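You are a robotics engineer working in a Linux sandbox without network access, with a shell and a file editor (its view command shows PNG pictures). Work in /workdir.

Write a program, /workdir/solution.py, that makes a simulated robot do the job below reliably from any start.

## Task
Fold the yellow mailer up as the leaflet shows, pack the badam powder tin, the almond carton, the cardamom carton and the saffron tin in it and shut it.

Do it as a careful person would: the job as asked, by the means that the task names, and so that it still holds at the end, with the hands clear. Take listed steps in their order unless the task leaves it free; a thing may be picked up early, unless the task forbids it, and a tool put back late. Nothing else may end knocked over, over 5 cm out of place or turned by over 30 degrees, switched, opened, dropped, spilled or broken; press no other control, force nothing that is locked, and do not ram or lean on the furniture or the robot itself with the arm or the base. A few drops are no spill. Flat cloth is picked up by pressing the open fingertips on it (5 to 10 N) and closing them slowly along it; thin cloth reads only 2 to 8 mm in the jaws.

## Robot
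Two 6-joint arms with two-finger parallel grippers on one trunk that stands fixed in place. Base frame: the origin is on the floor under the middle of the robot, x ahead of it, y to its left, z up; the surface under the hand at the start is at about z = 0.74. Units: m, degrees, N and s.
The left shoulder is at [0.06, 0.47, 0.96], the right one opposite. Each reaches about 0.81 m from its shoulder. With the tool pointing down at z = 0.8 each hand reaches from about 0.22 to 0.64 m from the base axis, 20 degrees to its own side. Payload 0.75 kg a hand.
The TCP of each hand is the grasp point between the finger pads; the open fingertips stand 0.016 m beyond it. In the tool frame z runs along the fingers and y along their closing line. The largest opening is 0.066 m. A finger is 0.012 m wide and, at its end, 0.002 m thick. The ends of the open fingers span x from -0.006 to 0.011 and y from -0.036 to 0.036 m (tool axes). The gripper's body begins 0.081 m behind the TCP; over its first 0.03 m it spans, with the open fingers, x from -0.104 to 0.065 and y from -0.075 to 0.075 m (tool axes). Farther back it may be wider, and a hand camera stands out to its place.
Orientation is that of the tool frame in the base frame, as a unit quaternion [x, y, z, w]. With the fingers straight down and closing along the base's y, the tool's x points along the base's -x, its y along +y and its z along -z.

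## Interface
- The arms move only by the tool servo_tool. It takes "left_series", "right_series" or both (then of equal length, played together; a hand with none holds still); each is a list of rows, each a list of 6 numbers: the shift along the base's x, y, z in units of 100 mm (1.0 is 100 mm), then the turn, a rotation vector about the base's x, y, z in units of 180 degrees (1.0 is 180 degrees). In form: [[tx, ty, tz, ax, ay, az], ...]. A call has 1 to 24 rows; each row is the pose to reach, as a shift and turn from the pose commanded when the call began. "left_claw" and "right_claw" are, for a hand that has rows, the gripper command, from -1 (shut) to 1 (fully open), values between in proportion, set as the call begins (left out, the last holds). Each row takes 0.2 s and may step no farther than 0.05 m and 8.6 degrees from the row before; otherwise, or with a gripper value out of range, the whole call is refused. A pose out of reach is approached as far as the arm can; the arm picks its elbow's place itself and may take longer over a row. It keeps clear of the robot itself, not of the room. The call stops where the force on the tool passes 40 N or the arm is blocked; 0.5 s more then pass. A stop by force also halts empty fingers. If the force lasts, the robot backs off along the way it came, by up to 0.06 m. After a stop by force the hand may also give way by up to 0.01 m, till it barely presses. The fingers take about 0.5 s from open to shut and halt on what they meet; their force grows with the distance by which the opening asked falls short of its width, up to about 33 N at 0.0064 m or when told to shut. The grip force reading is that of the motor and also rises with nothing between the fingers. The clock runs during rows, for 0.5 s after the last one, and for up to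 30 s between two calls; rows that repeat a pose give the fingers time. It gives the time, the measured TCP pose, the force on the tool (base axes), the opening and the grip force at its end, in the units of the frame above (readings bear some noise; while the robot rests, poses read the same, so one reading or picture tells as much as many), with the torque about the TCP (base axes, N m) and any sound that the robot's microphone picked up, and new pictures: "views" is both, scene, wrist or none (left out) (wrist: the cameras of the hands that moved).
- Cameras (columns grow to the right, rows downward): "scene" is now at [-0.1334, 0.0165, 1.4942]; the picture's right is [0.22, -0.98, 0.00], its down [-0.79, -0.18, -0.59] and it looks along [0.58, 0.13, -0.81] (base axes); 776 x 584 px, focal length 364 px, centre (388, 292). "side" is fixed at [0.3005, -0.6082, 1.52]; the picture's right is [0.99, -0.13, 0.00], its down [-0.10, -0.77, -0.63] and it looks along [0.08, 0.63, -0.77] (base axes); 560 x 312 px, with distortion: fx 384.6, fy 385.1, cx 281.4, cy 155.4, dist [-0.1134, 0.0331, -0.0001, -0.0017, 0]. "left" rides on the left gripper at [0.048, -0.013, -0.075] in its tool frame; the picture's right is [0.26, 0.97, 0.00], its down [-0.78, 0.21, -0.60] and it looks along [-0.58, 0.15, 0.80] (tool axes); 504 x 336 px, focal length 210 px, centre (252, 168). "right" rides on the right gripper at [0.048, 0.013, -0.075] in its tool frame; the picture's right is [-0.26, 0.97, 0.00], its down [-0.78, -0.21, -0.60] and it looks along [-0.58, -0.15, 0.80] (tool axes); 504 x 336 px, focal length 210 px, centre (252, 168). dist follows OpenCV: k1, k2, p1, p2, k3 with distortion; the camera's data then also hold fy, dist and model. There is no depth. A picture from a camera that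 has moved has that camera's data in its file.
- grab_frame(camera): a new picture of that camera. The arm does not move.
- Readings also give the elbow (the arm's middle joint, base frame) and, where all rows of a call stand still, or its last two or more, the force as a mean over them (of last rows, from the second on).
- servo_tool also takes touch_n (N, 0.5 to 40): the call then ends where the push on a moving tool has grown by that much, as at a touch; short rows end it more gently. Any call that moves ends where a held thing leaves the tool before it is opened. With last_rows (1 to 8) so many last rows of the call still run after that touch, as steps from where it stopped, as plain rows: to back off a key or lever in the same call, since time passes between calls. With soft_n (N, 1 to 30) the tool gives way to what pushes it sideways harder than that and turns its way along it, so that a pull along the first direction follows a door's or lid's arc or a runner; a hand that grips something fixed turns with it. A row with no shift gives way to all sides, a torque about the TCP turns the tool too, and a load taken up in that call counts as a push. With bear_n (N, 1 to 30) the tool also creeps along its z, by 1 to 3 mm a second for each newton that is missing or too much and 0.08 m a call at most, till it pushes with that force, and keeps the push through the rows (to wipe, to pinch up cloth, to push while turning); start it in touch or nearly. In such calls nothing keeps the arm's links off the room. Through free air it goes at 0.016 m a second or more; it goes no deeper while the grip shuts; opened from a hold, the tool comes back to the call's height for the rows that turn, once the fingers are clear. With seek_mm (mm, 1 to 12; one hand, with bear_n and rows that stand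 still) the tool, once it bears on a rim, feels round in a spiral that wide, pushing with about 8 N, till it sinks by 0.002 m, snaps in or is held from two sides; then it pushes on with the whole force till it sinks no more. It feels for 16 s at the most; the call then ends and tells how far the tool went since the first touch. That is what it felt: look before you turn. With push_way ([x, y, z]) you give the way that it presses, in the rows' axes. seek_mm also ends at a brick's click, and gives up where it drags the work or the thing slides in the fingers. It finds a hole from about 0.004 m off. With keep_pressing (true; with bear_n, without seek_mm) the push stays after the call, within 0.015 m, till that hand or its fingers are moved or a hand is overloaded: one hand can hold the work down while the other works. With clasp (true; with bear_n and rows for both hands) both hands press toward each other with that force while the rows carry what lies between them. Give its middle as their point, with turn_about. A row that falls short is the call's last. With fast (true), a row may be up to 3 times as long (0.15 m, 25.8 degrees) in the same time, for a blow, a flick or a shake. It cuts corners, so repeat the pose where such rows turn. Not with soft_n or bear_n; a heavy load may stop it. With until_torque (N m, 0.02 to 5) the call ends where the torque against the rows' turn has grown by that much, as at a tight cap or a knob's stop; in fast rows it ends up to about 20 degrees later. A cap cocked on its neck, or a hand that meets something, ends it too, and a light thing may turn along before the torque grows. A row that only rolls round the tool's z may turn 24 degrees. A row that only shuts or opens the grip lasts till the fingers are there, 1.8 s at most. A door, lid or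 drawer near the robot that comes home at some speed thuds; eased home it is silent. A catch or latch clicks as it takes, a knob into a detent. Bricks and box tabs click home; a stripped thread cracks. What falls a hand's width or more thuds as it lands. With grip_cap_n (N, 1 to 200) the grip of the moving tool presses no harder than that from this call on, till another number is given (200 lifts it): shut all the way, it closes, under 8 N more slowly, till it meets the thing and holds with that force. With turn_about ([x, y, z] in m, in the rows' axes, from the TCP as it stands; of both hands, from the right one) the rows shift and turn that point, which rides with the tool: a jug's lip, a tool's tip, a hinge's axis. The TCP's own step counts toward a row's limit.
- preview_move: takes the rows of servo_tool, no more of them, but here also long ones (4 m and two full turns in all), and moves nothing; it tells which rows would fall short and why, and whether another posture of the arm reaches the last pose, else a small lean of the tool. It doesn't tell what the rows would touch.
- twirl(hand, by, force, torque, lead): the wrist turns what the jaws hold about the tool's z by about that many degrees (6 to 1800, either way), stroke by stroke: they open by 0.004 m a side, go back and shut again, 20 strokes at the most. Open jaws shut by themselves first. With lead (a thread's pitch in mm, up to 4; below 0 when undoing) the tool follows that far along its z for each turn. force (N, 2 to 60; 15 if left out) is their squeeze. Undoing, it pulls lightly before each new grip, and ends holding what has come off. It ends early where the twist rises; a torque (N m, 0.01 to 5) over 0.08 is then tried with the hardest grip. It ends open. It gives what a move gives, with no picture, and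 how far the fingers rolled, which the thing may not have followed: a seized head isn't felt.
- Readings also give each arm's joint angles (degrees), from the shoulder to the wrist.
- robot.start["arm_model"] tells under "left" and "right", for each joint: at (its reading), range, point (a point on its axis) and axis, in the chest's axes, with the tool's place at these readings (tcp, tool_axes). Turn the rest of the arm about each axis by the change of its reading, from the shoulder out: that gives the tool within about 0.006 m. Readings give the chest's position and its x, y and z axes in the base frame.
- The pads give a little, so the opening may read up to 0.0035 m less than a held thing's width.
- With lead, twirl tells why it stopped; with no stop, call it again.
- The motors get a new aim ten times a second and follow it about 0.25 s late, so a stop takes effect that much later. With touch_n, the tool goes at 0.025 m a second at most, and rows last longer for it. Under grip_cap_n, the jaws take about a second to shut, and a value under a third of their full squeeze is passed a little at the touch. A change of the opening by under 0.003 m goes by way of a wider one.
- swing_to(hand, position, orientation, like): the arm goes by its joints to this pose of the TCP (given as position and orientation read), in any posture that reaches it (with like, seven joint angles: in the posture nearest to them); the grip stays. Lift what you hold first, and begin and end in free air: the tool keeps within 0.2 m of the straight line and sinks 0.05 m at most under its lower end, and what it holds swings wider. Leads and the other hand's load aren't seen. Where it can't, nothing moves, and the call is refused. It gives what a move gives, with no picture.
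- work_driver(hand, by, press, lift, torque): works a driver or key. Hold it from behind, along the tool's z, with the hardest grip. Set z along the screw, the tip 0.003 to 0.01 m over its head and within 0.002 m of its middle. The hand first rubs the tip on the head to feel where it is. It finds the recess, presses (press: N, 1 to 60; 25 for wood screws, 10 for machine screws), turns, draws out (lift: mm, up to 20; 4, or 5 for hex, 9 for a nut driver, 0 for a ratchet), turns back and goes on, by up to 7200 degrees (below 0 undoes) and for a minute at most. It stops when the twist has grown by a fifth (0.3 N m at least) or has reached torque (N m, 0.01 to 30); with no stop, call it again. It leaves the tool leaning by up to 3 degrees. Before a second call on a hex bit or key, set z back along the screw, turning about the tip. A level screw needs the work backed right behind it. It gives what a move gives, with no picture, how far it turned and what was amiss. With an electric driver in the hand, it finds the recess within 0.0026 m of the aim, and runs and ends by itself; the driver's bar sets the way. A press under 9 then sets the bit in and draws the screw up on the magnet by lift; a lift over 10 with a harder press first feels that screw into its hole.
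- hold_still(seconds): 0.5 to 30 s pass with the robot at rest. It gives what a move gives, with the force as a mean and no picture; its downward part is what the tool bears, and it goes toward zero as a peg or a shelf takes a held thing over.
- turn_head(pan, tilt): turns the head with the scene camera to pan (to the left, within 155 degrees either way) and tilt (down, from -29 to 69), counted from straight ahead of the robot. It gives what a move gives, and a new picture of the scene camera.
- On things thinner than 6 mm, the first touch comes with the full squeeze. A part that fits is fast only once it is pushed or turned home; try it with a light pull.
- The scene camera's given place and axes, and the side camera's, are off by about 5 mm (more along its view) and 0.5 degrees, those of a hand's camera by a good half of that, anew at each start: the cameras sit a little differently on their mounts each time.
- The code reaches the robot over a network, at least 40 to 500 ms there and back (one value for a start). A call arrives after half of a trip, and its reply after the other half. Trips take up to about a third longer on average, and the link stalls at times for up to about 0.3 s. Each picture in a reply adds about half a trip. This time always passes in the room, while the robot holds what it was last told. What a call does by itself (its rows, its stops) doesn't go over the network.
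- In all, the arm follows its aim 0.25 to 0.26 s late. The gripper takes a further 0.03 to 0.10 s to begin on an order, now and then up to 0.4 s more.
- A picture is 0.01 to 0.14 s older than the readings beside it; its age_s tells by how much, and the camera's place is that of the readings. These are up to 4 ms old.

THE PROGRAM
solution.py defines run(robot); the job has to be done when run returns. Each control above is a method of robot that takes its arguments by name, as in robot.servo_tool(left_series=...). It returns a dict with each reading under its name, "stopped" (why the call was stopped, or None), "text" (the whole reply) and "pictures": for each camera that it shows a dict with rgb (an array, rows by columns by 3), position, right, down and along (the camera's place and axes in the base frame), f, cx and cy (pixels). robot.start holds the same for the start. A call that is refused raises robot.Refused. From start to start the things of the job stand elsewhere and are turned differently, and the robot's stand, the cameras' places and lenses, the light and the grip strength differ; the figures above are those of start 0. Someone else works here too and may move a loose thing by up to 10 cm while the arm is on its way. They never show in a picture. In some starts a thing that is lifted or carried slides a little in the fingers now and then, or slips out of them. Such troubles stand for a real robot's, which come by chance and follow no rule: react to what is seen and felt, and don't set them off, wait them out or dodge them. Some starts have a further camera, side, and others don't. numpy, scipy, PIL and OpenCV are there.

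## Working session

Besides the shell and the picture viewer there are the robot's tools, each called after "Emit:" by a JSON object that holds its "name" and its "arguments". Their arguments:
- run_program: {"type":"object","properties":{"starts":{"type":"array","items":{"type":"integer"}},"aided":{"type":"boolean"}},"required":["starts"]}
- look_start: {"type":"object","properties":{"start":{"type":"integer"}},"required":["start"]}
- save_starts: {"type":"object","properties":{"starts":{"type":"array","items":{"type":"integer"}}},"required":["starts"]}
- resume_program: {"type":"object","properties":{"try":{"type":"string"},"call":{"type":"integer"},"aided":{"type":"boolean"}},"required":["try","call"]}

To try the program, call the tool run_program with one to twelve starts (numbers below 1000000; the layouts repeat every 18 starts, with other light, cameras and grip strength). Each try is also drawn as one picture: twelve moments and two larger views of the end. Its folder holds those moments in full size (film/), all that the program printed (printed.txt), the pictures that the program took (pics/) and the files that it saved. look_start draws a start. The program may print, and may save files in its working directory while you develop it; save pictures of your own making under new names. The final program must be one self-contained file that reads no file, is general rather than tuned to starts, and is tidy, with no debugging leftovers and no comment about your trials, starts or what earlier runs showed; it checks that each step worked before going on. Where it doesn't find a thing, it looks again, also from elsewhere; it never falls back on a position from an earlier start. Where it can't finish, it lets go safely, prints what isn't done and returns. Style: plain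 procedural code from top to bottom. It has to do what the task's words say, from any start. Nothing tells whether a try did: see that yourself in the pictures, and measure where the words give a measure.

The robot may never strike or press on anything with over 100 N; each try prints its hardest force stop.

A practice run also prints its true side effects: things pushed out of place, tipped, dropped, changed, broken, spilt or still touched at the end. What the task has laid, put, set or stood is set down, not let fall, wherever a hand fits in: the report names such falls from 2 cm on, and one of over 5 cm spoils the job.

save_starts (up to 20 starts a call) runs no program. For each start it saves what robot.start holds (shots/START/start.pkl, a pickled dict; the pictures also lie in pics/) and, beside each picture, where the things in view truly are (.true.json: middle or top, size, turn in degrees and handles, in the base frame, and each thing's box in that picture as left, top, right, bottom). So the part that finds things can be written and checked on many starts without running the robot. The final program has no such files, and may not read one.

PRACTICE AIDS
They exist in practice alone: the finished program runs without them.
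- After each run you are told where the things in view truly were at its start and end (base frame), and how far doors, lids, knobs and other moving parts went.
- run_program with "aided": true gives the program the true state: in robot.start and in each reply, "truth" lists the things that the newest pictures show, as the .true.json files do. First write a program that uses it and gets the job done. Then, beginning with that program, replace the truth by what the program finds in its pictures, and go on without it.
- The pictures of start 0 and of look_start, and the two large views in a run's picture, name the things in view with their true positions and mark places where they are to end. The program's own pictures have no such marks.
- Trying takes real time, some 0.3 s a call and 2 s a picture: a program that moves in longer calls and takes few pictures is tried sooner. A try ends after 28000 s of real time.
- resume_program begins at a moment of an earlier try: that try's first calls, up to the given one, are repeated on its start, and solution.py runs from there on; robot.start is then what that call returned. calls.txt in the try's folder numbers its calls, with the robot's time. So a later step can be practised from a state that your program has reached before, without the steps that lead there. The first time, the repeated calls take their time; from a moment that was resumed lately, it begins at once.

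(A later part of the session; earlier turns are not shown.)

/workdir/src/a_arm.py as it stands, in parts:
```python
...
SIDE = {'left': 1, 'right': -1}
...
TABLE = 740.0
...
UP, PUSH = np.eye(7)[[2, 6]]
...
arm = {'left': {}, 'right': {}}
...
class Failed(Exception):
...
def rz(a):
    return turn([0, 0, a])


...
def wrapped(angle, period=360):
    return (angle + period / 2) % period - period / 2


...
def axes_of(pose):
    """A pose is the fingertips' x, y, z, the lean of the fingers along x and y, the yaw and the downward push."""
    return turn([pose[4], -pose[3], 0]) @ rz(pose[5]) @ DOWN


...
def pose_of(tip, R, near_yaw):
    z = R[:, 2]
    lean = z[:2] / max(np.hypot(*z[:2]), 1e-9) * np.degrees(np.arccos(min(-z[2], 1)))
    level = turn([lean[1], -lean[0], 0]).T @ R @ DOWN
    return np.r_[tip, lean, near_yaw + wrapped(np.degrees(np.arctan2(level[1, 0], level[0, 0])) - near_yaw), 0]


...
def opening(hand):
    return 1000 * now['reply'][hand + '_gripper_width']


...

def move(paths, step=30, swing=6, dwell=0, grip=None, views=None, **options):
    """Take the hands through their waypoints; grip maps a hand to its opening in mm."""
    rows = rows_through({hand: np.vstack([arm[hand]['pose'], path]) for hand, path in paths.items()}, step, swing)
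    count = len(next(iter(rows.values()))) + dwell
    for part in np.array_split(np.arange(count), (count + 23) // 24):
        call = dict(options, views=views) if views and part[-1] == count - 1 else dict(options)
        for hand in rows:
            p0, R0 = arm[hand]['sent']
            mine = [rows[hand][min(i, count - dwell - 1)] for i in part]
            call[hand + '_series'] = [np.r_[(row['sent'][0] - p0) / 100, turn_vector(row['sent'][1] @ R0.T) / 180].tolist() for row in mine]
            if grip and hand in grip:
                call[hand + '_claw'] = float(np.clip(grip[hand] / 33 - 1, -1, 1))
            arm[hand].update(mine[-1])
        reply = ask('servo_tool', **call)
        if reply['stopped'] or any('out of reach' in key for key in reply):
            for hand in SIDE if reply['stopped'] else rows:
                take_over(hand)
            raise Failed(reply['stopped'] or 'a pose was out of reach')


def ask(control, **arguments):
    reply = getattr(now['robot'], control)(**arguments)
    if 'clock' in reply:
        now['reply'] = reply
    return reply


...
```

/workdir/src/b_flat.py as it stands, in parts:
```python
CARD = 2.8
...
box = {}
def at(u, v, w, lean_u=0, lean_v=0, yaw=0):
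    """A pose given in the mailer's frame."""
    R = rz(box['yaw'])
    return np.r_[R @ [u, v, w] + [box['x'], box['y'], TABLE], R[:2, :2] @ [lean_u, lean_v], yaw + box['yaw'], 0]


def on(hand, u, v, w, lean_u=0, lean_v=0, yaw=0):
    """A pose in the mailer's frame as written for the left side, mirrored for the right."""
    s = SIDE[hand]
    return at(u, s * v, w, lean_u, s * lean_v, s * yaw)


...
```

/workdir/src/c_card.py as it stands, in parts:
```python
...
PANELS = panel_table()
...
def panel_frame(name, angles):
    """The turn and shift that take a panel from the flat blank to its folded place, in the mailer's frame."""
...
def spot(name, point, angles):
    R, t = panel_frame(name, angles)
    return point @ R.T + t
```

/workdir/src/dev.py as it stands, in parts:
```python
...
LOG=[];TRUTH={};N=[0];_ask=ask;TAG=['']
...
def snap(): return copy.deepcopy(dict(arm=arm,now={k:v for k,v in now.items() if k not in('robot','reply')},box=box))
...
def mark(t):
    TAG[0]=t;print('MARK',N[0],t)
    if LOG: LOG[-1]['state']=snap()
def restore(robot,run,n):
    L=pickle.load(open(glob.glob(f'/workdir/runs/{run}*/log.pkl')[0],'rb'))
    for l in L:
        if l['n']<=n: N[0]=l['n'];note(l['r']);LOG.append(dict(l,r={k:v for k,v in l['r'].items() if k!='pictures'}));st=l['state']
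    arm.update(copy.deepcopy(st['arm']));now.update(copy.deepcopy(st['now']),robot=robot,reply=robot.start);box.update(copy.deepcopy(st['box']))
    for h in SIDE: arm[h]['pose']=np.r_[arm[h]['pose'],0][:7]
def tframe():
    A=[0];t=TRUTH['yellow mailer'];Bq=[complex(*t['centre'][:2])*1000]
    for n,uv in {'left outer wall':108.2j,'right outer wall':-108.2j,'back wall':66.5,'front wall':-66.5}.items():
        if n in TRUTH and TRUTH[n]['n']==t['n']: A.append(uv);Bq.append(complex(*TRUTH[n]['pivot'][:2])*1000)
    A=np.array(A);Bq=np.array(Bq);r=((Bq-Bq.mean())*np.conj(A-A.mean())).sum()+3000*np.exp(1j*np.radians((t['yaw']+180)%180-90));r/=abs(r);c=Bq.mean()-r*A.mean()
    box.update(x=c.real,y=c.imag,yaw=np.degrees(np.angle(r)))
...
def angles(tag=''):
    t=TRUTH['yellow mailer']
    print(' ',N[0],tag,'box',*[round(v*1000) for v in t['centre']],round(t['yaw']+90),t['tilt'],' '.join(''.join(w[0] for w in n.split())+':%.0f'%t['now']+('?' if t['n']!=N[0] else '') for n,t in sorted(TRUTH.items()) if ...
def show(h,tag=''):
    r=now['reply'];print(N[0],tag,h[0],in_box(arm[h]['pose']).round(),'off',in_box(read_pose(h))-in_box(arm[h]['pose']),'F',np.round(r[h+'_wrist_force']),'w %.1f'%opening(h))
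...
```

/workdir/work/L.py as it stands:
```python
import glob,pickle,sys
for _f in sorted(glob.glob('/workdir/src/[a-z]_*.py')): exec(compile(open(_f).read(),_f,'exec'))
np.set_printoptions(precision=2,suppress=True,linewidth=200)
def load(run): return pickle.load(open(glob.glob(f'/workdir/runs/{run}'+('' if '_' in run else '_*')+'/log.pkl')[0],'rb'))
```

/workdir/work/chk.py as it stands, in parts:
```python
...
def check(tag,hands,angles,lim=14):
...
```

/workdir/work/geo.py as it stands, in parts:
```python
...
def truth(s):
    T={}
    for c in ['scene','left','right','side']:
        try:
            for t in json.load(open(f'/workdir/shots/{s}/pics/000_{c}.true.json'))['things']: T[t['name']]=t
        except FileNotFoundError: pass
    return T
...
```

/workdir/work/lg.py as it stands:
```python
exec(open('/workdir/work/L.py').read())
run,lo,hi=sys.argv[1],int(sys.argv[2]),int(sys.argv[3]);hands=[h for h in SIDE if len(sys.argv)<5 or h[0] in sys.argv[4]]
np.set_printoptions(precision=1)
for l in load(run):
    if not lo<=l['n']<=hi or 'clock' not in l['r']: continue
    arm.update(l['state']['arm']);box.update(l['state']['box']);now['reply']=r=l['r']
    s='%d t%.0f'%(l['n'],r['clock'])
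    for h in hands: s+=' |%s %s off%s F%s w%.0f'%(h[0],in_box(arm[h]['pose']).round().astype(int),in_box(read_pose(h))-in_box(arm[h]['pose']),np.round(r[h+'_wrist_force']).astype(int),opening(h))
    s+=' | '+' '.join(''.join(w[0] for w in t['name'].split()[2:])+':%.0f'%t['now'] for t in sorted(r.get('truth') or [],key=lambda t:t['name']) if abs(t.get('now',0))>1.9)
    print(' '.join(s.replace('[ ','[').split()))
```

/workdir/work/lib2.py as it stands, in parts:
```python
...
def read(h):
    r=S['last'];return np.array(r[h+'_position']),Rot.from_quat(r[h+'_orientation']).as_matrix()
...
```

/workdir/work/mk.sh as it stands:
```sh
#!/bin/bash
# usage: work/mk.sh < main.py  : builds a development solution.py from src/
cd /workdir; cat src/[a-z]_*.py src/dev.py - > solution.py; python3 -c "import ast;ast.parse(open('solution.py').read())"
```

```bash
cd /workdir && cat > src/e_fold.py <<'E'
WORK_X = 425


def press(poses, force=10):
    """Hold the card down with shut fingers."""
    move({hand: [pose + 70 * UP, pose + 10 * UP] for hand, pose in poses.items()}, grip=dict.fromkeys(poses, 0))
    move({hand: [pose, pose + force * PUSH] for hand, pose in poses.items()}, step=4, swing=2.5)


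def rise(hands, height, **options):
    poses = {hand: arm[hand]['pose'] * (1 - PUSH) for hand in hands}
    move({hand: [pose, pose + UP * max(TABLE + height - pose[2], 0)] for hand, pose in poses.items()}, **options)


def drawn_back(pose, distance):
    return pose - np.r_[distance * axes_of(pose)[:, 2], 0, 0, 0, 0]


def behind(name, point, angles, lean, yaw=0, width=0, gap=0, lean_along=(0, 0)):
    """The pose that puts the outer fingertip behind this point of a panel, the fingers leaning over its crease."""
    inward, b = -np.r_[PANELS[name][2], 0], np.radians(lean)
    tip = spot(name, np.r_[point, -gap], angles)
    middle = tip + (width / 2 + 1) * (inward * np.cos(b) + [0, 0, np.sin(b)])
    return at(*middle, *(lean * inward[:2] + lean_along), yaw)


def holding(name, point, angles, slant, near_yaw):
    """The pose that pinches a panel at this point of the flat blank, the fingers aimed at its crease but for the slant."""
    R = rz(box['yaw']) @ panel_frame(name, angles)[0]
    z, y = R @ rz(slant) @ -np.r_[PANELS[name][2], 0], R[:, 2]
    tip = at(*spot(name, np.r_[point, CARD / 2], angles))[:3]
    poses = [pose_of(tip, np.c_[np.cross(k * y, z), k * y, z], near_yaw) for k in (1, -1)]
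    return min(poses, key=lambda pose: abs(pose[5] - near_yaw))


def slide_blank(goal):
    """Slide the flat blank over the table under both hands' fingertips."""
    press({hand: on(hand, 0, 90, CARD, 0, -20, -90) for hand in SIDE}, 4)
    paths = {hand: [] for hand in SIDE}
    for x, y, yaw in np.linspace([box['x'], box['y'], box['yaw']], goal, 6)[1:]:
        box.update(x=x, y=y, yaw=yaw)
        for hand in SIDE:
            paths[hand].append(on(hand, 0, 90, CARD, 0, -20, -90) + 4 * PUSH)
    move(paths, step=4, swing=2)
    rise(SIDE, 90)


def hook(hand, name, edge, grip_point, angles, near_yaw=0):
    """Pick a flat panel's edge up with one fingertip, lean the hand till the card rides up the finger, and pinch it."""
    outward = np.array(PANELS[name][2])

    def finger(out, height, lean=4, width=66):
        return behind(name, edge + out * outward, {}, lean, near_yaw, width, -height)

    move({hand: [finger(6, 45), finger(6, 8)]}, grip={hand: 66})
    for last in (False, True):
        move({hand: [finger(5, -1), finger(0, -1)]}, step=4)
        move({hand: finger(0, -1)}, grip={hand: 24}, squeeze=4)
        width = opening(hand)
        move({hand: finger(width / 2 - 33, 4, 4, width)}, step=0.6)
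        if not last:
            move({hand: finger(3, 4)}, grip={hand: 66})
    move({hand: finger(width / 2 - 33, 5, 42, width)}, swing=2.5)
    pinch = holding(name, grip_point, angles, 0, near_yaw)
    move({hand: pinch}, step=4, grip={hand: 0}, squeeze=4)
    move({hand: pinch}, dwell=3, grip={hand: 0}, squeeze=8)
    return 1.2 < opening(hand) < 5


def swing_wall(wall, top, slant, x):
    """Swing the front or back wall up by its right ear while the left hand holds the base."""
    k, ear = PANELS[wall][2][0], f'right {wall.split()[0]} ear'

    def by_ear(angle, slant):
        bend = np.interp(angle, [0, 35, 65, 95], [42, 34, 18, -8])
        return holding(ear, (k * 101, -140), {wall: angle, ear: bend}, k * slant, k * angle)

    press({'left': at(10, -10, 5, 32, -12, -90) if k > 0 else at(-15, -10, 4, 18, -28, -90)})
    for attempt in range(5):
        locate()
        if hook('right', ear, (k * 99, -166.2), (k * 101, -142), {ear: 42}):
            break
    else:
        raise Failed(f'the {ear} could not be picked up')
    move({'right': [by_ear(angle, 0) for angle in (0, 18, 35)]}, step=4, swing=3, grip={'right': 0})
    move({'right': by_ear(35, slant)}, grip={'right': 12})
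    move({'right': by_ear(35, slant)}, grip={'right': 0})
    say('regripped', 'right')
    rise(['left'], 60)
    move({'left': at(-40, 230, 150, 0, -25, -90)})
    path = []
    for angle, box['x'] in zip(np.linspace(35, top, 8), np.linspace(box['x'], x, 8)):
        path.append(by_ear(angle, slant))
    move({'right': path}, step=4, swing=3)
    say('swung', 'right')


def let_go(hand, distance=70):
    pose = arm[hand]['pose']
    move({hand: pose}, grip={hand: 30})
    move({hand: drawn_back(pose, distance)})


def overfold_wall(wall, name, point, first, last, leans):
    """Take a wall over from the right hand and lay it nearly flat on the base, so that it springs back to upright."""
    def pushing(angle, gap=1):
        return behind(name, point, {wall: angle}, np.interp(angle, [90, 170], leans), -90, 0, gap, (0, -25))

    start = pushing(first, 25)
    move({'left': [start + at(0, 180, 40) - at(0, 0, 0), start]})
    move({'left': pushing(first)}, step=5)
    say('behind', 'left')
    let_go('right')
    rise(['right'], 90)
    say('let go')
    locate()
    press({'right': at(-15 if wall == 'back wall' else 25, -160, 5, 0 if wall == 'back wall' else 15, 40, 90)}, 8)
    move({'left': [pushing(angle) for angle in np.linspace(first, last, 6)]}, step=6, dwell=20)
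    say('over', 'left')
    move({'left': [pushing(angle) for angle in np.linspace(last, 100, 6)] + [pushing(100, 25)]}, step=12)
    say('back', 'left')
    rise(['right'], 90)
    move({'left': arm['left']['pose'] + at(0, 200, 60) - at(0, 0, 0)})
    say('free')


E
cat >> src/dev.py <<'E'
def locate(): tframe()
def say(tag,*hands):
    angles(tag)
    if LOG: LOG[-1]['state']=snap()
    for h in hands: show(h)
E
python3 - <<'E'
p='/workdir/src/a_arm.py';s=open(p).read()
s=s.replace("grip=None, views=None, **options):","grip=None, squeeze=200, views=None, **options):")
s=s.replace("""                call[hand + '_claw'] = float(np.clip(grip[hand] / 33 - 1, -1, 1))
""","""                call.update({hand + '_claw': float(np.clip(grip[hand] / 33 - 1, -1, 1)), 'grip_cap_n': squeeze})
""")
open(p,'w').write(s)
E
cat > work/t.py <<'E'
exec(open('/workdir/work/L.py').read());exec(open('/workdir/work/chk.py').read())
box['x']=425
for wall,name,point,first,last,leans,sl,oth,H in (('back wall','lid',(180,30),110,170,(30,0),30,{},at(-15,-160,5,0,40,90)),('front wall','front wall',(-118,25),130,170,(35,15),37,{'back wall':90},at(25,-160,5,15,40,90))):
    k=PANELS[wall][2][0];ear=f'right {wall.split()[0]} ear'
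    P=lambda a,gap=1:behind(name, point, {wall: a}, np.interp(a, [90, 170], leans), -90, 0, gap, (0, -25))
    A=dict(oth,**{wall:first,ear:-8});G=holding(ear,(k*101,-140),A,k*sl,k*first)
    for t in (1,.66,.33,0): check(('in',t),dict(left=(P(first,25)+t*(at(0,180,40)-at(0,0,0)),0),right=(G,9)),A)
    for a in (first,140,170,100): check((wall,a),dict(left=(P(a),0),right=(H,0)),dict(oth,**{wall:a}))
    for t in (0,.33,.66,1): check(('out',t),dict(left=(P(100,25)+t*(at(0,200,60)-at(0,0,0)),0)),dict(oth,**{wall:90}))
E
python3 work/t.py
```

```text
('in', 1) 
('in', 0.66) 
('in', 0.33) l:r584 q[ 33.  91. -61.]
('in', 0) l:UNREACH
('back wall', 110) l:r596 q[ 33.  90. -55.] l.fing-lid:-1 l.rail-tf:-1 l.cam-llw:11 r.fing-row:-1 r.fing-rwt:3 r.brk-rlw:2
('back wall', 140) l.fing-lid:-1 r.fing-row:-1 r.fing-rwt:3
('back wall', 170) l.fing-lid:-1 r.fing-row:-1 r.fing-rwt:3
('back wall', 100) l:UNREACH l.fing-lid:-1 l.rail-lid:9 l.rail-tf:-1 l.cam-lid:12 l.cam-llw:7 r.fing-row:-1 r.fing-rwt:3
('out', 0) l:UNREACH l.fing-lid:2 l.rail-lid:6 l.rail-tf:-1 l.rail-llw:14 l.cam-lid:5 l.cam-tf:13 l.cam-llw:1
('out', 0.33) l:UNREACH l.fing-lid:2 l.fing-llw:2
('out', 0.66) l:r585 q[ 33. 100. -65.]
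('out', 1) 
('in', 1) l:UNREACH r.brk-table:12
('in', 0.66) l:UNREACH r.brk-table:12
('in', 0.33) l:r375 q[-35.   8.  -3.] r.brk-table:12
('in', 0) l:r423 q[-34.  13.  -1.] r.brk-table:12
('front wall', 130) l:r433 q[-32.  12.  -4.] l.fing-fw:-1 r.fing-row:-1 r.fing-rwt:2
('front wall', 140) l:r441 q[-16.  13. -21.] l.fing-fw:-1 r.fing-row:-1 r.fing-rwt:2
('front wall', 170) l.fing-fw:-1 r.fing-row:-1 r.fing-rwt:2
('front wall', 100) l:r410 q[-79.  16.  45.] l.fing-fw:-1 r.fing-row:-1 r.fing-rwt:2
('out', 0) l:r399 q[-81.  18.  49.]
('out', 0.33) l:r341 q[-97.  15.  62.]
('out', 0.66) l:r288 q[-113.   11.   73.]
('out', 1) l:UNREACH
```

```bash
cd /workdir && cat > work/t.py <<'E'
exec(open('/workdir/work/L.py').read());exec(open('/workdir/work/chk.py').read())
for x,wall,name,point,first,last,leans,lv,off,sl,oth,H in ((380,'back wall','lid',(175,35),118,170,(38,0),-18,(0,200,0),37,{},at(-20,-160,5,0,40,60)),(425,'front wall','front wall',(-118,25),125,170,(12,15),-8,(0,100,100),37,{'back wall':90},at(20,-160,5,10,40,60))):
    box['x']=x;off=at(*off)-at(0,0,0)
    k=PANELS[wall][2][0];ear=f'right {wall.split()[0]} ear'
    P=lambda a,gap=1:behind(name, point, {wall: a}, np.interp(a, [90, 170], leans), -90, 0, gap, (0, lv))
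    A=dict(oth,**{wall:first,ear:-8});G=holding(ear,(k*101,-140),A,k*sl,k*first)
    for t in (1,.66,.33,0): check(('in',t),dict(left=(P(first,20)+t*off,0),right=(G,9)),A)
    for a in (first,140,170,105): check((wall,a),dict(left=(P(a),0),right=(H,0)),dict(oth,**{wall:a}))
    for t in (0,.33,.66,1): check(('out',t),dict(left=(P(100,0)+t*off,0)),dict(oth,**{wall:100}))
    box['x']-=42;A=dict(oth,**{wall:35,ear:34});check('regrip',dict(right=(holding(ear,(k*101,-140),A,k*sl,k*35),9)),A)
E
python3 work/t.py
```

```text
('in', 1) r:UNREACH
('in', 0.66) r:UNREACH
('in', 0.33) r:UNREACH
('in', 0) l:r583 q[ 30.  90. -52.] r:UNREACH
('back wall', 118) l.fing-lid:-1 r.fing-row:-1 r.fing-rwt:1
('back wall', 140) l.fing-lid:-1 r.fing-row:-1 r.fing-rwt:1
('back wall', 170) l.fing-lid:-1 r.fing-row:-1 r.fing-rwt:1
('back wall', 105) l:r603 q[ 34. 103. -47.] l.fing-lid:-1 l.rail-tf:6 r.fing-row:-1 r.fing-rwt:1 r.brk-rlw:-1
('out', 0) l:UNREACH l.fing-lid:-1 l.rail-tf:-0
('out', 0.33) l:r578 q[ 33.  98. -59.] l.fing-lid:-1 l.fing-llw:-1
('out', 0.66) 
('out', 1) 
regrip 
('in', 1) r.brk-table:12
('in', 0.66) r.brk-table:12
('in', 0.33) r.brk-table:12
('in', 0) r.brk-table:12
('front wall', 125) l.fing-fw:-1 r.fing-row:-1 r.fing-rwt:1
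('front wall', 140) l.fing-fw:-1 r.fing-rfe:-1 r.fing-row:-1 r.fing-rwt:1
('front wall', 170) l.fing-fw:0 r.fing-rfe:-1 r.fing-row:-1 r.fing-rwt:1
('front wall', 105) l.fing-fw:-1 r.fing-row:-1 r.fing-rwt:1
('out', 0) l.fing-fw:-1
('out', 0.33) 
('out', 0.66) 
('out', 1) 
regrip 
```

```bash
cd /workdir && python3 - <<'E'
p='/workdir/src/e_fold.py';s=open(p).read()
s=s[:s.index("def overfold_wall")]+'''def overfold_wall(wall, name, point, first, leans, lean_along, aside):
    """Take a wall over from the right hand and lay it nearly flat on the base, so that it springs back to upright."""
    def pushing(angle, gap=1):
        return behind(name, point, {wall: angle}, np.interp(angle, [90, 170], leans), -90, 0, gap, (0, lean_along))

    aside = at(*aside) - at(0, 0, 0)
    move({'left': [pushing(first, 15) + aside, pushing(first, 15)]})
    move({'left': pushing(first)}, step=5)
    say('behind', 'left')
    let_go('right')
    rise(['right'], 90)
    say('let go')
    locate()
    press({'right': at(0, -190, 5, 0, 30)}, 8)
    move({'left': [pushing(angle) for angle in np.linspace(first, 170, 6)]}, step=6, dwell=20)
    say('over', 'left')
    move({'left': [pushing(angle) for angle in np.linspace(170, 108, 6)]}, step=12)
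    say('back', 'left')
    move({'left': pushing(100) + aside})
    rise(['right'], 90)
    say('free')


'''
open(p,'w').write(s)
E
work/mk.sh <<'E'
def main(robot):
    restore(robot,'017',12);tframe();R='right';w=lambda t:ask('hold_still',seconds=t)
    slide_blank((338,-5,0));say('slid')
    # crude parking of the items
    for h,n,to,yaw in (('left','badam powder tin',(600,270),0),('right','saffron tin',(610,-260),0),('right','cardamom carton',(590,-350),63),('left','almond carton',(580,355),-36)):
        c=np.array(TRUTH[n]['centre'])*1000;a=np.r_[c[:2],745,0,0,yaw,0];b=np.r_[to,745.5,0,0,0,0]
        move({h:[a+70*UP,a]},grip={h:66});move({h:a},grip={h:0},squeeze=12,dwell=2);move({h:[a+60*UP,b+60*UP,b+8*UP]});move({h:b},step=3);move({h:b},grip={h:66});rise([h],90)
    move({h:on(h,0,200,110,0,0,-90*(h=='left')) for h in SIDE},views='both');locate();mark('cleared')
    swing_wall('back wall',114,37,380)
    overfold_wall('back wall','lid',(175,35),114,(38,0),-18,(0,200,0));mark('back done')
    locate();swing_wall('front wall',125,37,425)
    overfold_wall('front wall','front wall',(-118,25),125,(12,15),-8,(0,100,100))
    move({h:on(h,0,220,110,0,0,-90) for h in SIDE},views='both');mark('front done')
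E
```

```text
(no output)
```

Emit:
{"name": "resume_program", "arguments": {"try": "017_start1", "call": 12, "aided": true}}

```text
start 1: the program ran to its end; ended at 74 s after 13 calls; force stops 0; side effects: saffron tin is still touched; saffron tin does not stay where it was left; picture: runs/035_start1/film.png
truly, at the start (base frame, m): yellow mailer middle [0.33, -0.029, 0.741], turned -90.0 degrees; badam powder tin middle [0.447, 0.238, 0.753], turned -17.0 degrees; yellow mailer inside top [0.334, -0.029, 0.743], turned -90.0 degrees; almond carton middle [0.295, 0.334, 0.75], turned -36.0 degrees; cardamom carton middle [0.445, -0.321, 0.749], turned 63.0 degrees; saffron tin middle [0.508, -0.227, 0.748], turned -90.0 degrees; yellow mailer left inner wall middle [0.331, 0.18, 0.741], turned to 0.0 degrees (shut 90.0, open 0.0); yellow mailer left wall top middle [0.331, 0.146, 0.741], turned to 0.0 degrees (shut 90.0, open 0.0); yellow mailer left outer wall middle [0.331, 0.111, 0.741], turned to 0.0 degrees (shut 90.0, open 0.0); yellow mailer left back ear middle [0.428, 0.105, 0.741], turned to 0.0 degrees (shut 90.0, open 0.0); yellow mailer right outer wall middle [0.33, -0.169, 0.741], turned to 0.0 degrees (shut 90.0, open 0.0); yellow mailer right wall top middle [0.33, -0.204, 0.741], turned to 0.0 degrees (shut 90.0, open 0.0); yellow mailer left front ear middle [0.234, 0.106, 0.741], turned to -0.0 degrees (shut 90.0, open 0.0); yellow mailer right front ear middle [0.233, -0.164, 0.741], turned to -0.0 degrees (shut 90.0, open 0.0); yellow mailer left lid wing middle [0.527, 0.091, 0.741], turned to 0.0 degrees (shut 90.0, open 0.0); yellow mailer right inner wall middle [0.33, -0.238, 0.741], turned to 0.0 degrees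 (shut 90.0, open 0.0)
truly, at the end (base frame, m): yellow mailer middle [0.34, -0.01, 0.742], turned -90.0 degrees; badam powder tin middle [0.477, 0.227, 0.753], turned -53.0 degrees; yellow mailer inside top [0.344, -0.01, 0.743], turned -90.0 degrees; almond carton middle [0.295, 0.334, 0.75], turned -36.0 degrees; cardamom carton middle [0.445, -0.321, 0.749], turned 63.0 degrees; saffron tin middle [0.609, -0.263, 0.759], turned -90.0 degrees; yellow mailer right lid wing middle [0.536, -0.131, 0.742], turned to 0.0 degrees (shut 90.0, open 0.0); yellow mailer left lid wing middle [0.536, 0.11, 0.742], turned to 0.0 degrees (shut 90.0, open 0.0); yellow mailer right back ear middle [0.436, -0.145, 0.742], turned to 0.0 degrees (shut 90.0, open 0.0); yellow mailer left back ear middle [0.437, 0.124, 0.742], turned to 0.0 degrees (shut 90.0, open 0.0); yellow mailer tuck flap middle [0.627, -0.011, 0.742], turned to -0.0 degrees (shut 90.0, open 0.0); yellow mailer lid middle [0.534, -0.011, 0.741], turned to 0.0 degrees (shut 90.0, open 0.0); yellow mailer right inner wall middle [0.339, -0.22, 0.742], turned to -0.0 degrees (shut 90.0, open 0.0); yellow mailer right wall top middle [0.339, -0.185, 0.742], turned to -0.0 degrees (shut 90.0, open 0.0); yellow mailer left inner wall middle [0.34, 0.199, 0.742], turned to 0.0 degrees (shut 90.0, open 0.0); mailer leaflet middle [0.776, 0.023, 0.873], turned -90.0 degrees
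truly, parts that move: yellow mailer left inner wall turns from 90 (shut) to 0 (open) degrees: 0 at the start, 0 to 0 on the way, 0 at the end; yellow mailer left wall top turns from 90 (shut) to 0 (open) degrees: 0 at the start, 0 to 0 on the way, 0 at the end; yellow mailer left outer wall turns from 90 (shut) to 0 (open) degrees: 0 at the start, 0 to 0 on the way, -0 at the end; yellow mailer left back ear turns from 90 (shut) to 0 (open) degrees: 0 at the start, 0 to 0 on the way, 0 at the end; yellow mailer right outer wall turns from 90 (shut) to 0 (open) degrees: 0 at the start, 0 to 0 on the way, 0 at the end; yellow mailer right wall top turns from 90 (shut) to 0 (open) degrees: 0 at the start, 0 to 0 on the way, -0 at the end; yellow mailer left front ear turns from 90 (shut) to 0 (open) degrees: -0 at the start, -0 to -0 on the way, 0 at the end; yellow mailer right front ear turns from 90 (shut) to 0 (open) degrees: -0 at the start, -0 to -0 on the way, 0 at the end
  16 slid box 340 -10 742 0 0 
ERR the right hand cannot reach [ 610. -260.  746.    0.    0.    0.    0.]
```

```bash
cd /workdir && python3 work/lg.py 035 17 22 l; cat > work/t.py <<'E'
exec(open('/workdir/work/L.py').read())
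sys.path.insert(0,'work');from geo import truth
for l in load('035'):
    if 15<l['n']<23: print(l['n'],[(t['centre'],t['tilt']) for t in l['r']['truth'] if 'badam' in t['name']])
for s in range(18):
    T=truth(s);m=T['yellow mailer'];o='%2d box %d %d %d'%(s,*np.array(m['centre'][:2])*1000,(m['yaw']+180)%180-90)
    for n in ('badam powder tin','almond carton','cardamom carton','saffron tin'):
        c=np.array(T[n]['centre'])*1000;d=c[:2]-[60,470*np.sign(c[1])]
        o+=' | %s %d %d r%d'%(n[:3],c[0],c[1],np.hypot(*d))+(' a%d'%wrapped(T[n]['yaw']-np.degrees(np.arctan2(d[1],d[0])),180) if 'carton' in n else '')
    print(o,[n for n in T if 'mailer' not in n and n[-3:]!='tin' and 'carton' not in n])
E
python3 work/t.py
```

```text
17 t52 |l [109 243 5] off[8.8 -4.5 19.6] F[-9 5 26] w66 |
18 t58 |l [109 243 5] off[ 9.7 -13.8 20.2] F[-4 -4 23] w12 |
19 t61 |l [262 275 14] off[-0. 2.3 -2.4] F[-20 8 3] w0 |
20 t62 |l [262 275 6] off[0.7 2.4 -1.1] F[-16 7 6] w0 |
21 t63 |l [262 275 6] off[2.1 2.4 -2.9] F[7 -2 3] w66 |
22 t65 |l [262 275 90] off[1.9 1.9 1.8] F[1 0 -6] w66 |
16 [([0.447, 0.238, 0.753], 0)]
17 [([0.477, 0.217, 0.754], 3)]
18 [([0.485, 0.219, 0.754], 2)]
19 [([0.477, 0.227, 0.753], 0)]
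20 [([0.477, 0.227, 0.753], 0)]
21 [([0.477, 0.227, 0.753], 0)]
22 [([0.477, 0.227, 0.753], 0)]
 0 box 304 -55 15 | bad 492 294 r466 | alm 391 218 r416 a20 | car 569 -259 r551 a19 | saf 490 -243 r486 []
 1 box 330 -29 0 | bad 447 238 r451 | alm 295 334 r271 a-5 | car 445 -321 r412 a41 | saf 508 -227 r509 []
 2 box 313 24 -26 | bad 323 341 r292 | alm 505 246 r498 a-49 | car 485 -278 r466 a62 | saf 407 -273 r399 []
 3 box 315 49 -18 | bad 235 298 r245 | alm 549 252 r535 a-47 | car 603 -176 r617 a-25 | saf 359 -282 r353 []
 4 box 303 10 2 | bad 390 343 r353 | alm 543 243 r533 a83 | car 411 -322 r380 a68 | saf 254 -285 r268 []
 5 box 323 -87 -30 | bad 318 184 r385 | alm 527 165 r557 a-40 | car 382 -393 r331 a-87 | saf 623 -295 r589 []
 6 box 310 -21 11 | bad 255 283 r270 | alm 404 254 r406 a-14 | car 474 -193 r498 a29 | saf 357 -337 r325 []
 7 box 313 -42 -14 | bad 368 327 r339 | alm 535 247 r524 a-8 | car 494 -319 r459 a-73 | saf 280 -326 r262 []
 8 box 350 30 26 | bad 306 319 r288 | alm 435 316 r405 a-11 | car 294 -233 r333 a44 | saf 635 -344 r588 []
 9 box 303 -85 17 | bad 275 242 r313 | alm 499 194 r518 a-34 | car 509 -418 r452 a-3 | saf 336 -393 r286 []
10 box 301 -82 -7 | bad 623 135 r655 | alm 458 220 r470 a11 | car 579 -295 r547 a31 | saf 421 -409 r366 []
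11 box 315 -56 16 | bad 356 249 r369 | alm 504 233 r503 a-57 | car 509 -289 r484 a5 | saf 370 -375 r324 []
12 box 319 48 -9 | bad 330 346 r297 | alm 553 246 r541 a-6 | car 538 -277 r515 a29 | saf 346 -323 r321 []
13 box 322 -11 7 | bad 375 282 r366 | alm 599 227 r591 a30 | car 347 -328 r320 a-82 | saf 517 -237 r512 []
14 box 339 5 26 | bad 575 305 r540 | alm 371 324 r343 a33 | car 521 -273 r501 a46 | saf 432 -308 r405 []
15 box 311 -6 21 | bad 264 335 r244 | alm 445 293 r423 a-40 | car 252 -267 r279 a-64 | saf 508 -212 r516 []
16 box 331 26 22 | bad 350 290 r341 | alm 537 329 r497 a-23 | car 512 -318 r476 a-69 | saf 263 -301 r264 []
17 box 321 -3 -8 | bad 380 342 r344 | alm 575 343 r530 a13 | car 383 -333 r350 a79 | saf 276 -314 r266 []
```

```bash
cd /workdir
work/mk.sh <<'E'
def main(robot):
    restore(robot,'035',16);tframe();R='right';w=lambda t:ask('hold_still',seconds=t)
    for h,n,to,yaw in (('left','badam powder tin',(590,260),0),('right','saffron tin',(590,-260),0),('right','cardamom carton',(580,-350),63)):
        c=np.array(TRUTH[n]['centre'])*1000;a=np.r_[c[:2],745,0,0,yaw,0];b=np.r_[to,745.5,0,0,0,0]
        move({h:[a+70*UP,a+35*UP]},grip={h:66});move({h:a},step=8);move({h:a},grip={h:0},squeeze=12);move({h:[a+60*UP,b+60*UP,b+8*UP]});move({h:b},step=3);move({h:b},grip={h:66});rise([h],90)
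    move({h:on(h,0,200,110,0,0,-90*(h=='left')) for h in SIDE},views='both');locate();mark('cleared')
    swing_wall('back wall',114,37,380)
    overfold_wall('back wall','lid',(175,35),114,(38,0),-18,(0,200,0));mark('back done')
    locate();swing_wall('front wall',125,37,425)
    overfold_wall('front wall','front wall',(-118,25),125,(12,15),-8,(0,100,100))
    move({h:on(h,0,220,110,0,0,-90) for h in SIDE},views='both');mark('front done')
E
```

```text
(no output)
```

Emit:
{"name": "resume_program", "arguments": {"try": "035_start1", "call": 16, "aided": true}}

```text
start 1: the program ran to its end; ended at 123 s after 32 calls; force stops 1, the hardest at 40 N; side effects: gift box right back ear is still touched; picture: runs/036_start1/film.png
truly, at the start (base frame, m): yellow mailer middle [0.33, -0.029, 0.741], turned -90.0 degrees; badam powder tin middle [0.447, 0.238, 0.753], turned -17.0 degrees; yellow mailer inside top [0.334, -0.029, 0.743], turned -90.0 degrees; almond carton middle [0.295, 0.334, 0.75], turned -36.0 degrees; cardamom carton middle [0.445, -0.321, 0.749], turned 63.0 degrees; saffron tin middle [0.508, -0.227, 0.748], turned -90.0 degrees; yellow mailer left inner wall middle [0.331, 0.18, 0.741], turned to 0.0 degrees (shut 90.0, open 0.0); yellow mailer left wall top middle [0.331, 0.146, 0.741], turned to 0.0 degrees (shut 90.0, open 0.0); yellow mailer left outer wall middle [0.331, 0.111, 0.741], turned to 0.0 degrees (shut 90.0, open 0.0); yellow mailer left back ear middle [0.428, 0.105, 0.741], turned to 0.0 degrees (shut 90.0, open 0.0); yellow mailer right outer wall middle [0.33, -0.169, 0.741], turned to 0.0 degrees (shut 90.0, open 0.0); yellow mailer right wall top middle [0.33, -0.204, 0.741], turned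 to 0.0 degrees (shut 90.0, open 0.0); yellow mailer left front ear middle [0.234, 0.106, 0.741], turned to -0.0 degrees (shut 90.0, open 0.0); yellow mailer right front ear middle [0.233, -0.164, 0.741], turned to -0.0 degrees (shut 90.0, open 0.0); yellow mailer left lid wing middle [0.527, 0.091, 0.741], turned to 0.0 degrees (shut 90.0, open 0.0); yellow mailer right inner wall middle [0.33, -0.238, 0.741], turned to 0.0 degrees (shut 90.0, open 0.0)
truly, at the end (base frame, m): yellow mailer middle [0.338, -0.008, 0.741], turned -89.0 degrees; badam powder tin middle [0.502, 0.202, 0.753], turned -14.0 degrees; yellow mailer inside top [0.342, -0.008, 0.743], turned -89.0 degrees; almond carton middle [0.295, 0.334, 0.75], turned -36.0 degrees; cardamom carton middle [0.579, -0.352, 0.749], turned 0.0 degrees; saffron tin middle [0.588, -0.262, 0.748], turned -89.0 degrees; yellow mailer right back ear middle [0.437, -0.141, 0.742], turned to 1.5 degrees (shut 90.0, open 0.0); yellow mailer right lid wing middle [0.536, -0.125, 0.742], turned to 0.0 degrees (shut 90.0, open 0.0); yellow mailer back wall middle [0.436, -0.006, 0.742], turned to 0.0 degrees (shut 90.0, open 0.0); yellow mailer right outer wall middle [0.341, -0.148, 0.742], turned to 0.0 degrees (shut 90.0, open 0.0); yellow mailer front wall middle [0.241, -0.009, 0.742], turned to 0.3 degrees (shut 90.0, open 0.0); yellow mailer right wall top middle [0.341, -0.183, 0.742], turned to -0.0 degrees (shut 90.0, open 0.0); yellow mailer right inner wall middle [0.342, -0.217, 0.742], turned to -0.0 degrees (shut 90.0, open 0.0); yellow mailer left outer wall middle [0.336, 0.132, 0.742], turned to 0.3 degrees (shut 90.0, open 0.0); yellow mailer right front ear middle [0.244, -0.144, 0.742], turned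 to 0.1 degrees (shut 90.0, open 0.0); yellow mailer lid middle [0.533, -0.005, 0.742], turned to -0.0 degrees (shut 90.0, open 0.0)
truly, parts that move: yellow mailer left inner wall turns from 90 (shut) to 0 (open) degrees: 0 at the start, 0 to 0 on the way, 0 at the end; yellow mailer left wall top turns from 90 (shut) to 0 (open) degrees: 0 at the start, 0 to 0 on the way, 0 at the end; yellow mailer left outer wall turns from 90 (shut) to 0 (open) degrees: 0 at the start, 0 to 0.3 on the way, 0.3 at the end; yellow mailer left back ear turns from 90 (shut) to 0 (open) degrees: 0 at the start, 0 to 0 on the way, 0 at the end; yellow mailer right outer wall turns from 90 (shut) to 0 (open) degrees: 0 at the start, 0 to 0 on the way, 0 at the end; yellow mailer right wall top turns from 90 (shut) to 0 (open) degrees: 0 at the start, 0 to 0 on the way, -0 at the end; yellow mailer left front ear turns from 90 (shut) to 0 (open) degrees: -0 at the start, -0 to -0 on the way, 0 at the end; yellow mailer right front ear turns from 90 (shut) to 0 (open) degrees: -0 at the start, -0 to 0.1 on the way, 0.1 at the end
MARK 38 cleared
48 STOP stopped in row 3 (left hand): the force on the tool passed its limit at 40 N (the readings
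ERR stopped in row 3 (left hand): the force on the tool passed its limit at 40 N (the readings are from after the stop); the commanded pose is now the measured one
```

```bash
cd /workdir && python3 work/lg.py 036 17 20 l; python3 work/lg.py 036 39 48; cat > work/t.py <<'E'
exec(open('/workdir/work/L.py').read())
for l in load('036'):
    if 15<l['n']<23: print(l['n'],[(t['centre'],t['tilt']) for t in l['r']['truth'] if 'badam' in t['name']])
print(l['r']['text'])
E
python3 work/t.py
```

```text
17 t52 |l [107 248 40] off[2.7 0.1 0.8] F[2 -1 5] w66 |
18 t54 |l [107 248 5] off[3. 0.3 1.7] F[1 -1 4] w66 |
19 t57 |l [107 248 5] off[1.4 1.1 -1. ] F[-3 1 3] w0 |
20 t60 |l [250 270 14] off[2.3 2.2 4.1] F[-2 1 4] w0 |
39 t101 |l [10 -10 15] off[-0.9 -1.8 2.5] F[-3 10 6] w0 |r [ 0 -200 110] off[0.8 0.2 -1.5] F[9 7 -1] w66 |
40 t103 |l [10 -10 5] off[-0.6 -2.7 -1.5] F[-2 6 22] w0 |r [ 0 -200 110] off[0.6 0.2 -1.5] F[8 6 -1] w66 |
41 t105 |l [10 -10 5] off[-0.5 -2.7 -1.4] F[-2 6 22] w0 |r [ 99 -138 10] off[-1.9 -1.6 -2.5] F[-11 -8 4] w66 |
42 t106 |l [10 -10 5] off[-0.4 -2.7 -1.4] F[-3 6 22] w0 |r [ 99 -132 1] off[3.3 -1.2 0.8] F[-16 -14 4] w66 |
43 t112 |l [10 -10 5] off[-0.4 -2.7 -1.5] F[-2 6 21] w0 |r [ 99 -132 1] off[3.8 -2.9 0.2] F[-6 -9 6] w62 |
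44 t114 |l [10 -10 5] off[-0.3 -2.6 -1.4] F[-4 7 22] w0 |r [ 99 -132 6] off[4. -4.2 -3.4] F[2 -2 -7] w58 |
45 t115 |l [10 -10 5] off[-0.3 -2.7 -1.4] F[-3 6 21] w0 |r [ 99 -135 6] off[2.7 2.6 0.3] F[14 10 -4] w66 |
46 t116 |l [10 -10 5] off[-0.2 -2.7 -1.4] F[-2 6 22] w0 |r [ 99 -132 1] off[3. -0.6 0.7] F[-12 -13 4] w66 |
47 t122 |l [10 -10 5] off[-0.1 -2.6 -1.4] F[-3 6 22] w0 |r [ 99 -132 1] off[3.6 -2.4 0.3] F[-8 -11 6] w62 |
48 t123 |l [10 -10 5] off[2.7 -3.5 2.8] F[1 -4 0] w0 |r [ 99 -132 6] off[3.9 -3.1 -4.2] F[-4 -3 2] w53 |
16 [([0.447, 0.238, 0.753], 0)]
17 [([0.485, 0.213, 0.753], 0)]
18 [([0.502, 0.202, 0.753], 0)]
19 [([0.502, 0.202, 0.753], 0)]
20 [([0.502, 0.202, 0.753], 0)]
21 [([0.502, 0.202, 0.753], 0)]
22 [([0.502, 0.202, 0.753], 0)]
clock: 123.3
left_position: [0.3348, -0.0363, 0.7641]
left_orientation: [0.722, 0.615, 0.139, 0.286]
left_wrist_force: [1.4, -4.4, 0.2]
left_moment: [0.29, -0.15, 0.15]
left_gripper_width: 0.0001
left_gripper_force: 0.0
left_joint angles: [70.3, 47.1, 0.0, 84.0, -53.1, 33.2, 12.7]
left_elbow: [0.1489, 0.2241, 1.1217]
right_position: [0.4458, -0.1537, 0.758]
right_orientation: [0.003, 1.0, 0.019, -0.019]
right_wrist_force: [-4.5, -3.2, 1.6]
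right_moment: [0.05, -0.15, 0.01]
right_gripper_width: 0.0532
right_gripper_force: 0.1
right_joint angles: [38.1, 45.1, 0.0, 80.0, 3.8, 55.4, 36.3]
right_elbow: [0.2615, -0.3119, 1.129]
right joints allow a turn about the tool's z of: [140.0, -210.0]
chest position: [0.0001, -0.0001, 0.96]
chest axes: [[1.0, 0.0, 0.0], [0.0, 1.0, 0.0], [0.0, 0.0, 1.0]]
head pan, tilt: [7.3, 48.4]
stops so far: 1, the hardest at 40 N
stopped in row 3 (left hand): the force on the tool passed its limit at 40 N (the readings are from after the stop); the commanded pose is now the measured one
```

```bash
cd /workdir
python3 - <<'E'
p='/workdir/src/e_fold.py';s=open(p).read()
a=s.index("    press({'left': at(10, -10, 5");b=s.index("    move({'right': [by_ear(angle, 0)")
s=s[:a]+'''    for attempt in range(5):
        locate()
        try:
            press({'left': at(k * 99, 45, CARD, 0, -20, -90)})
            if hook('right', ear, (k * 99, -166.2), (k * 101, -142), {ear: 42}):
                break
        except Failed:
            pass
        say('missed', 'right')
        rise(SIDE, 60, grip={'right': 66})
    else:
        raise Failed(f'the {ear} could not be picked up')
    rise(['left'], 30)
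    say('hooked', 'right')
    locate()
    press({'left': at(10, -10, 5, 32, -12, -90) if k > 0 else at(-15, -10, 4, 18, -28, -90)})
'''+s[b:]
open(p,'w').write(s)
E
work/mk.sh <<'E'
def main(robot):
    restore(robot,'036',38);tframe();R='right';w=lambda t:ask('hold_still',seconds=t)
    for h,n,to,yaw in (('left','badam powder tin',(590,260),0),):
        c=np.array(TRUTH[n]['centre'])*1000;a=np.r_[c[:2],745,0,0,yaw,0];b=np.r_[to,745.5,0,0,0,0]
        move({h:[a+70*UP,a+35*UP]},grip={h:66});move({h:a},step=8);move({h:a},grip={h:0},squeeze=12);move({h:[a+60*UP,b+60*UP,b+8*UP]});move({h:b},step=3);move({h:b},grip={h:66});rise([h],90)
    mark('cleared')
    swing_wall('back wall',114,37,380)
    overfold_wall('back wall','lid',(175,35),114,(38,0),-18,(0,200,0));mark('back done')
    locate();swing_wall('front wall',125,37,425)
    overfold_wall('front wall','front wall',(-118,25),125,(12,15),-8,(0,100,100))
    move({h:on(h,0,220,110,0,0,-90) for h in SIDE},views='both');mark('front done')
E
```

```text
(no output)
```

Emit:
{"name": "resume_program", "arguments": {"try": "036_start1", "call": 38, "aided": true}}

```text
start 1: the program ran to its end; ended at 227 s after 53 calls; force stops 1, the hardest at 40 N; side effects: gift box lid is still touched; gift box left dust is still touched; gift box right inner is still touched; picture: runs/037_start1/film.png
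truly, at the start (base frame, m): yellow mailer middle [0.33, -0.029, 0.741], turned -90.0 degrees; badam powder tin middle [0.447, 0.238, 0.753], turned -17.0 degrees; yellow mailer inside top [0.334, -0.029, 0.743], turned -90.0 degrees; almond carton middle [0.295, 0.334, 0.75], turned -36.0 degrees; cardamom carton middle [0.445, -0.321, 0.749], turned 63.0 degrees; saffron tin middle [0.508, -0.227, 0.748], turned -90.0 degrees; yellow mailer left inner wall middle [0.331, 0.18, 0.741], turned to 0.0 degrees (shut 90.0, open 0.0); yellow mailer left wall top middle [0.331, 0.146, 0.741], turned to 0.0 degrees (shut 90.0, open 0.0); yellow mailer left outer wall middle [0.331, 0.111, 0.741], turned to 0.0 degrees (shut 90.0, open 0.0); yellow mailer left back ear middle [0.428, 0.105, 0.741], turned to 0.0 degrees (shut 90.0, open 0.0); yellow mailer right outer wall middle [0.33, -0.169, 0.741], turned to 0.0 degrees (shut 90.0, open 0.0); yellow mailer right wall top middle [0.33, -0.204, 0.741], turned to 0.0 degrees (shut 90.0, open 0.0); yellow mailer left front ear middle [0.234, 0.106, 0.741], turned to -0.0 degrees (shut 90.0, open 0.0); yellow mailer right front ear middle [0.233, -0.164, 0.741], turned to -0.0 degrees (shut 90.0, open 0.0); yellow mailer left lid wing middle [0.527, 0.091, 0.741], turned to 0.0 degrees (shut 90.0, open 0.0); yellow mailer right inner wall middle [0.33, -0.238, 0.741], turned to 0.0 degrees (shut 90.0, open 0.0)
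truly, at the end (base frame, m): yellow mailer middle [0.293, -0.066, 0.741], turned -53.0 degrees; badam powder tin middle [0.59, 0.261, 0.753], turned -13.0 degrees; yellow mailer inside top [0.296, -0.064, 0.743], turned -53.0 degrees; almond carton middle [0.295, 0.334, 0.75], turned -36.0 degrees; cardamom carton middle [0.579, -0.352, 0.749], turned 0.0 degrees; saffron tin middle [0.588, -0.262, 0.748], turned -89.0 degrees; yellow mailer right inner wall middle [0.418, -0.234, 0.741], turned to 0.3 degrees (shut 90.0, open 0.0); yellow mailer right wall top middle [0.397, -0.207, 0.741], turned to -0.3 degrees (shut 90.0, open 0.0); yellow mailer lid middle [0.262, -0.09, 0.813], turned to 8.4 degrees (shut 90.0, open 0.0); yellow mailer right outer wall middle [0.377, -0.179, 0.742], turned to 0.0 degrees (shut 90.0, open 0.0); yellow mailer right back ear middle [0.411, -0.147, 0.765], turned to -11.4 degrees (shut 90.0, open 0.0); yellow mailer back wall middle [0.327, -0.042, 0.761], turned to 141.6 degrees (shut 90.0, open 0.0); yellow mailer left lid wing middle [0.193, 0.007, 0.821], turned to -20.1 degrees (shut 90.0, open 0.0); yellow mailer right lid wing middle [0.333, -0.187, 0.814], turned to 0.1 degrees (shut 90.0, open 0.0); yellow mailer tuck flap middle [0.197, -0.138, 0.859], turned to 0.1 degrees (shut 90.0, open 0.0); yellow mailer front wall middle [0.215, -0.125, 0.742], turned to 1.1 degrees (shut 90.0, open 0.0)
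truly, parts that move: yellow mailer left inner wall turns from 90 (shut) to 0 (open) degrees: 0 at the start, 0 to 0.1 on the way, 0.1 at the end; yellow mailer left wall top turns from 90 (shut) to 0 (open) degrees: 0 at the start, 0 to 0 on the way, -0 at the end; yellow mailer left outer wall turns from 90 (shut) to 0 (open) degrees: 0 at the start, 0 to 0.1 on the way, 0.1 at the end; yellow mailer left back ear turns from 90 (shut) to 0 (open) degrees: 0 at the start, -1.7 to 0.1 on the way, -1.4 at the end; yellow mailer right outer wall turns from 90 (shut) to 0 (open) degrees: 0 at the start, -4.9 to 0.1 on the way, 0 at the end; yellow mailer right wall top turns from 90 (shut) to 0 (open) degrees: 0 at the start, -0.3 to 2 on the way, -0.3 at the end; yellow mailer left front ear turns from 90 (shut) to 0 (open) degrees: -0 at the start, -0 to -0 on the way, 0 at the end; yellow mailer right front ear turns from 90 (shut) to 0 (open) degrees: -0 at the start, -0 to 0.2 on the way, 0.2 at the end
MARK 45 cleared
  58 missed box 341 -11 742 0 0 
58  r [ 101. -132.   26.] off [ 1.8  0.3 -0.7] F [-2.  0.  4.] w 10.5
  73 hooked box 343 -12 742 1 0 rbe:39
73  r [ 101. -132.   26.] off [ 2.7 -1.3 -0.6] F [-3. -2.  5.] w 2.4
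  78 regripped box 344 -12 741 3 0 bw:12 rbe:44
78  r [  83. -134.   37.] off [ 2.4 -1.1 -0.6] F [-9. -3.  4.] w 5.8
  82 swung box 341 -27 751 20 4 bw:109 rbe:11 row:-2
82  r [  57. -140.   35.] off [2.3 0.9 1.5] F [10.  3. -8.] w 2.0
  84 behind box 342 -27 751 20 4 bw:109 rbe:11 row:-2
84  l [ 24.  35. 102.] off [ 1.5 -1.1 -0.1] F [ 22. -19.  -3.] w 0.1
  87 let go box 294 -65 742 36 0 bw:73 l:2 rbe:17
91 STOP stopped in row 19 (left hand): the force on the tool passed its limit at 40 N (the reading
ERR stopped in row 19 (left hand): the force on the tool passed its limit at 40 N (the readings are from after the stop); the commanded pose is now the measured one
```

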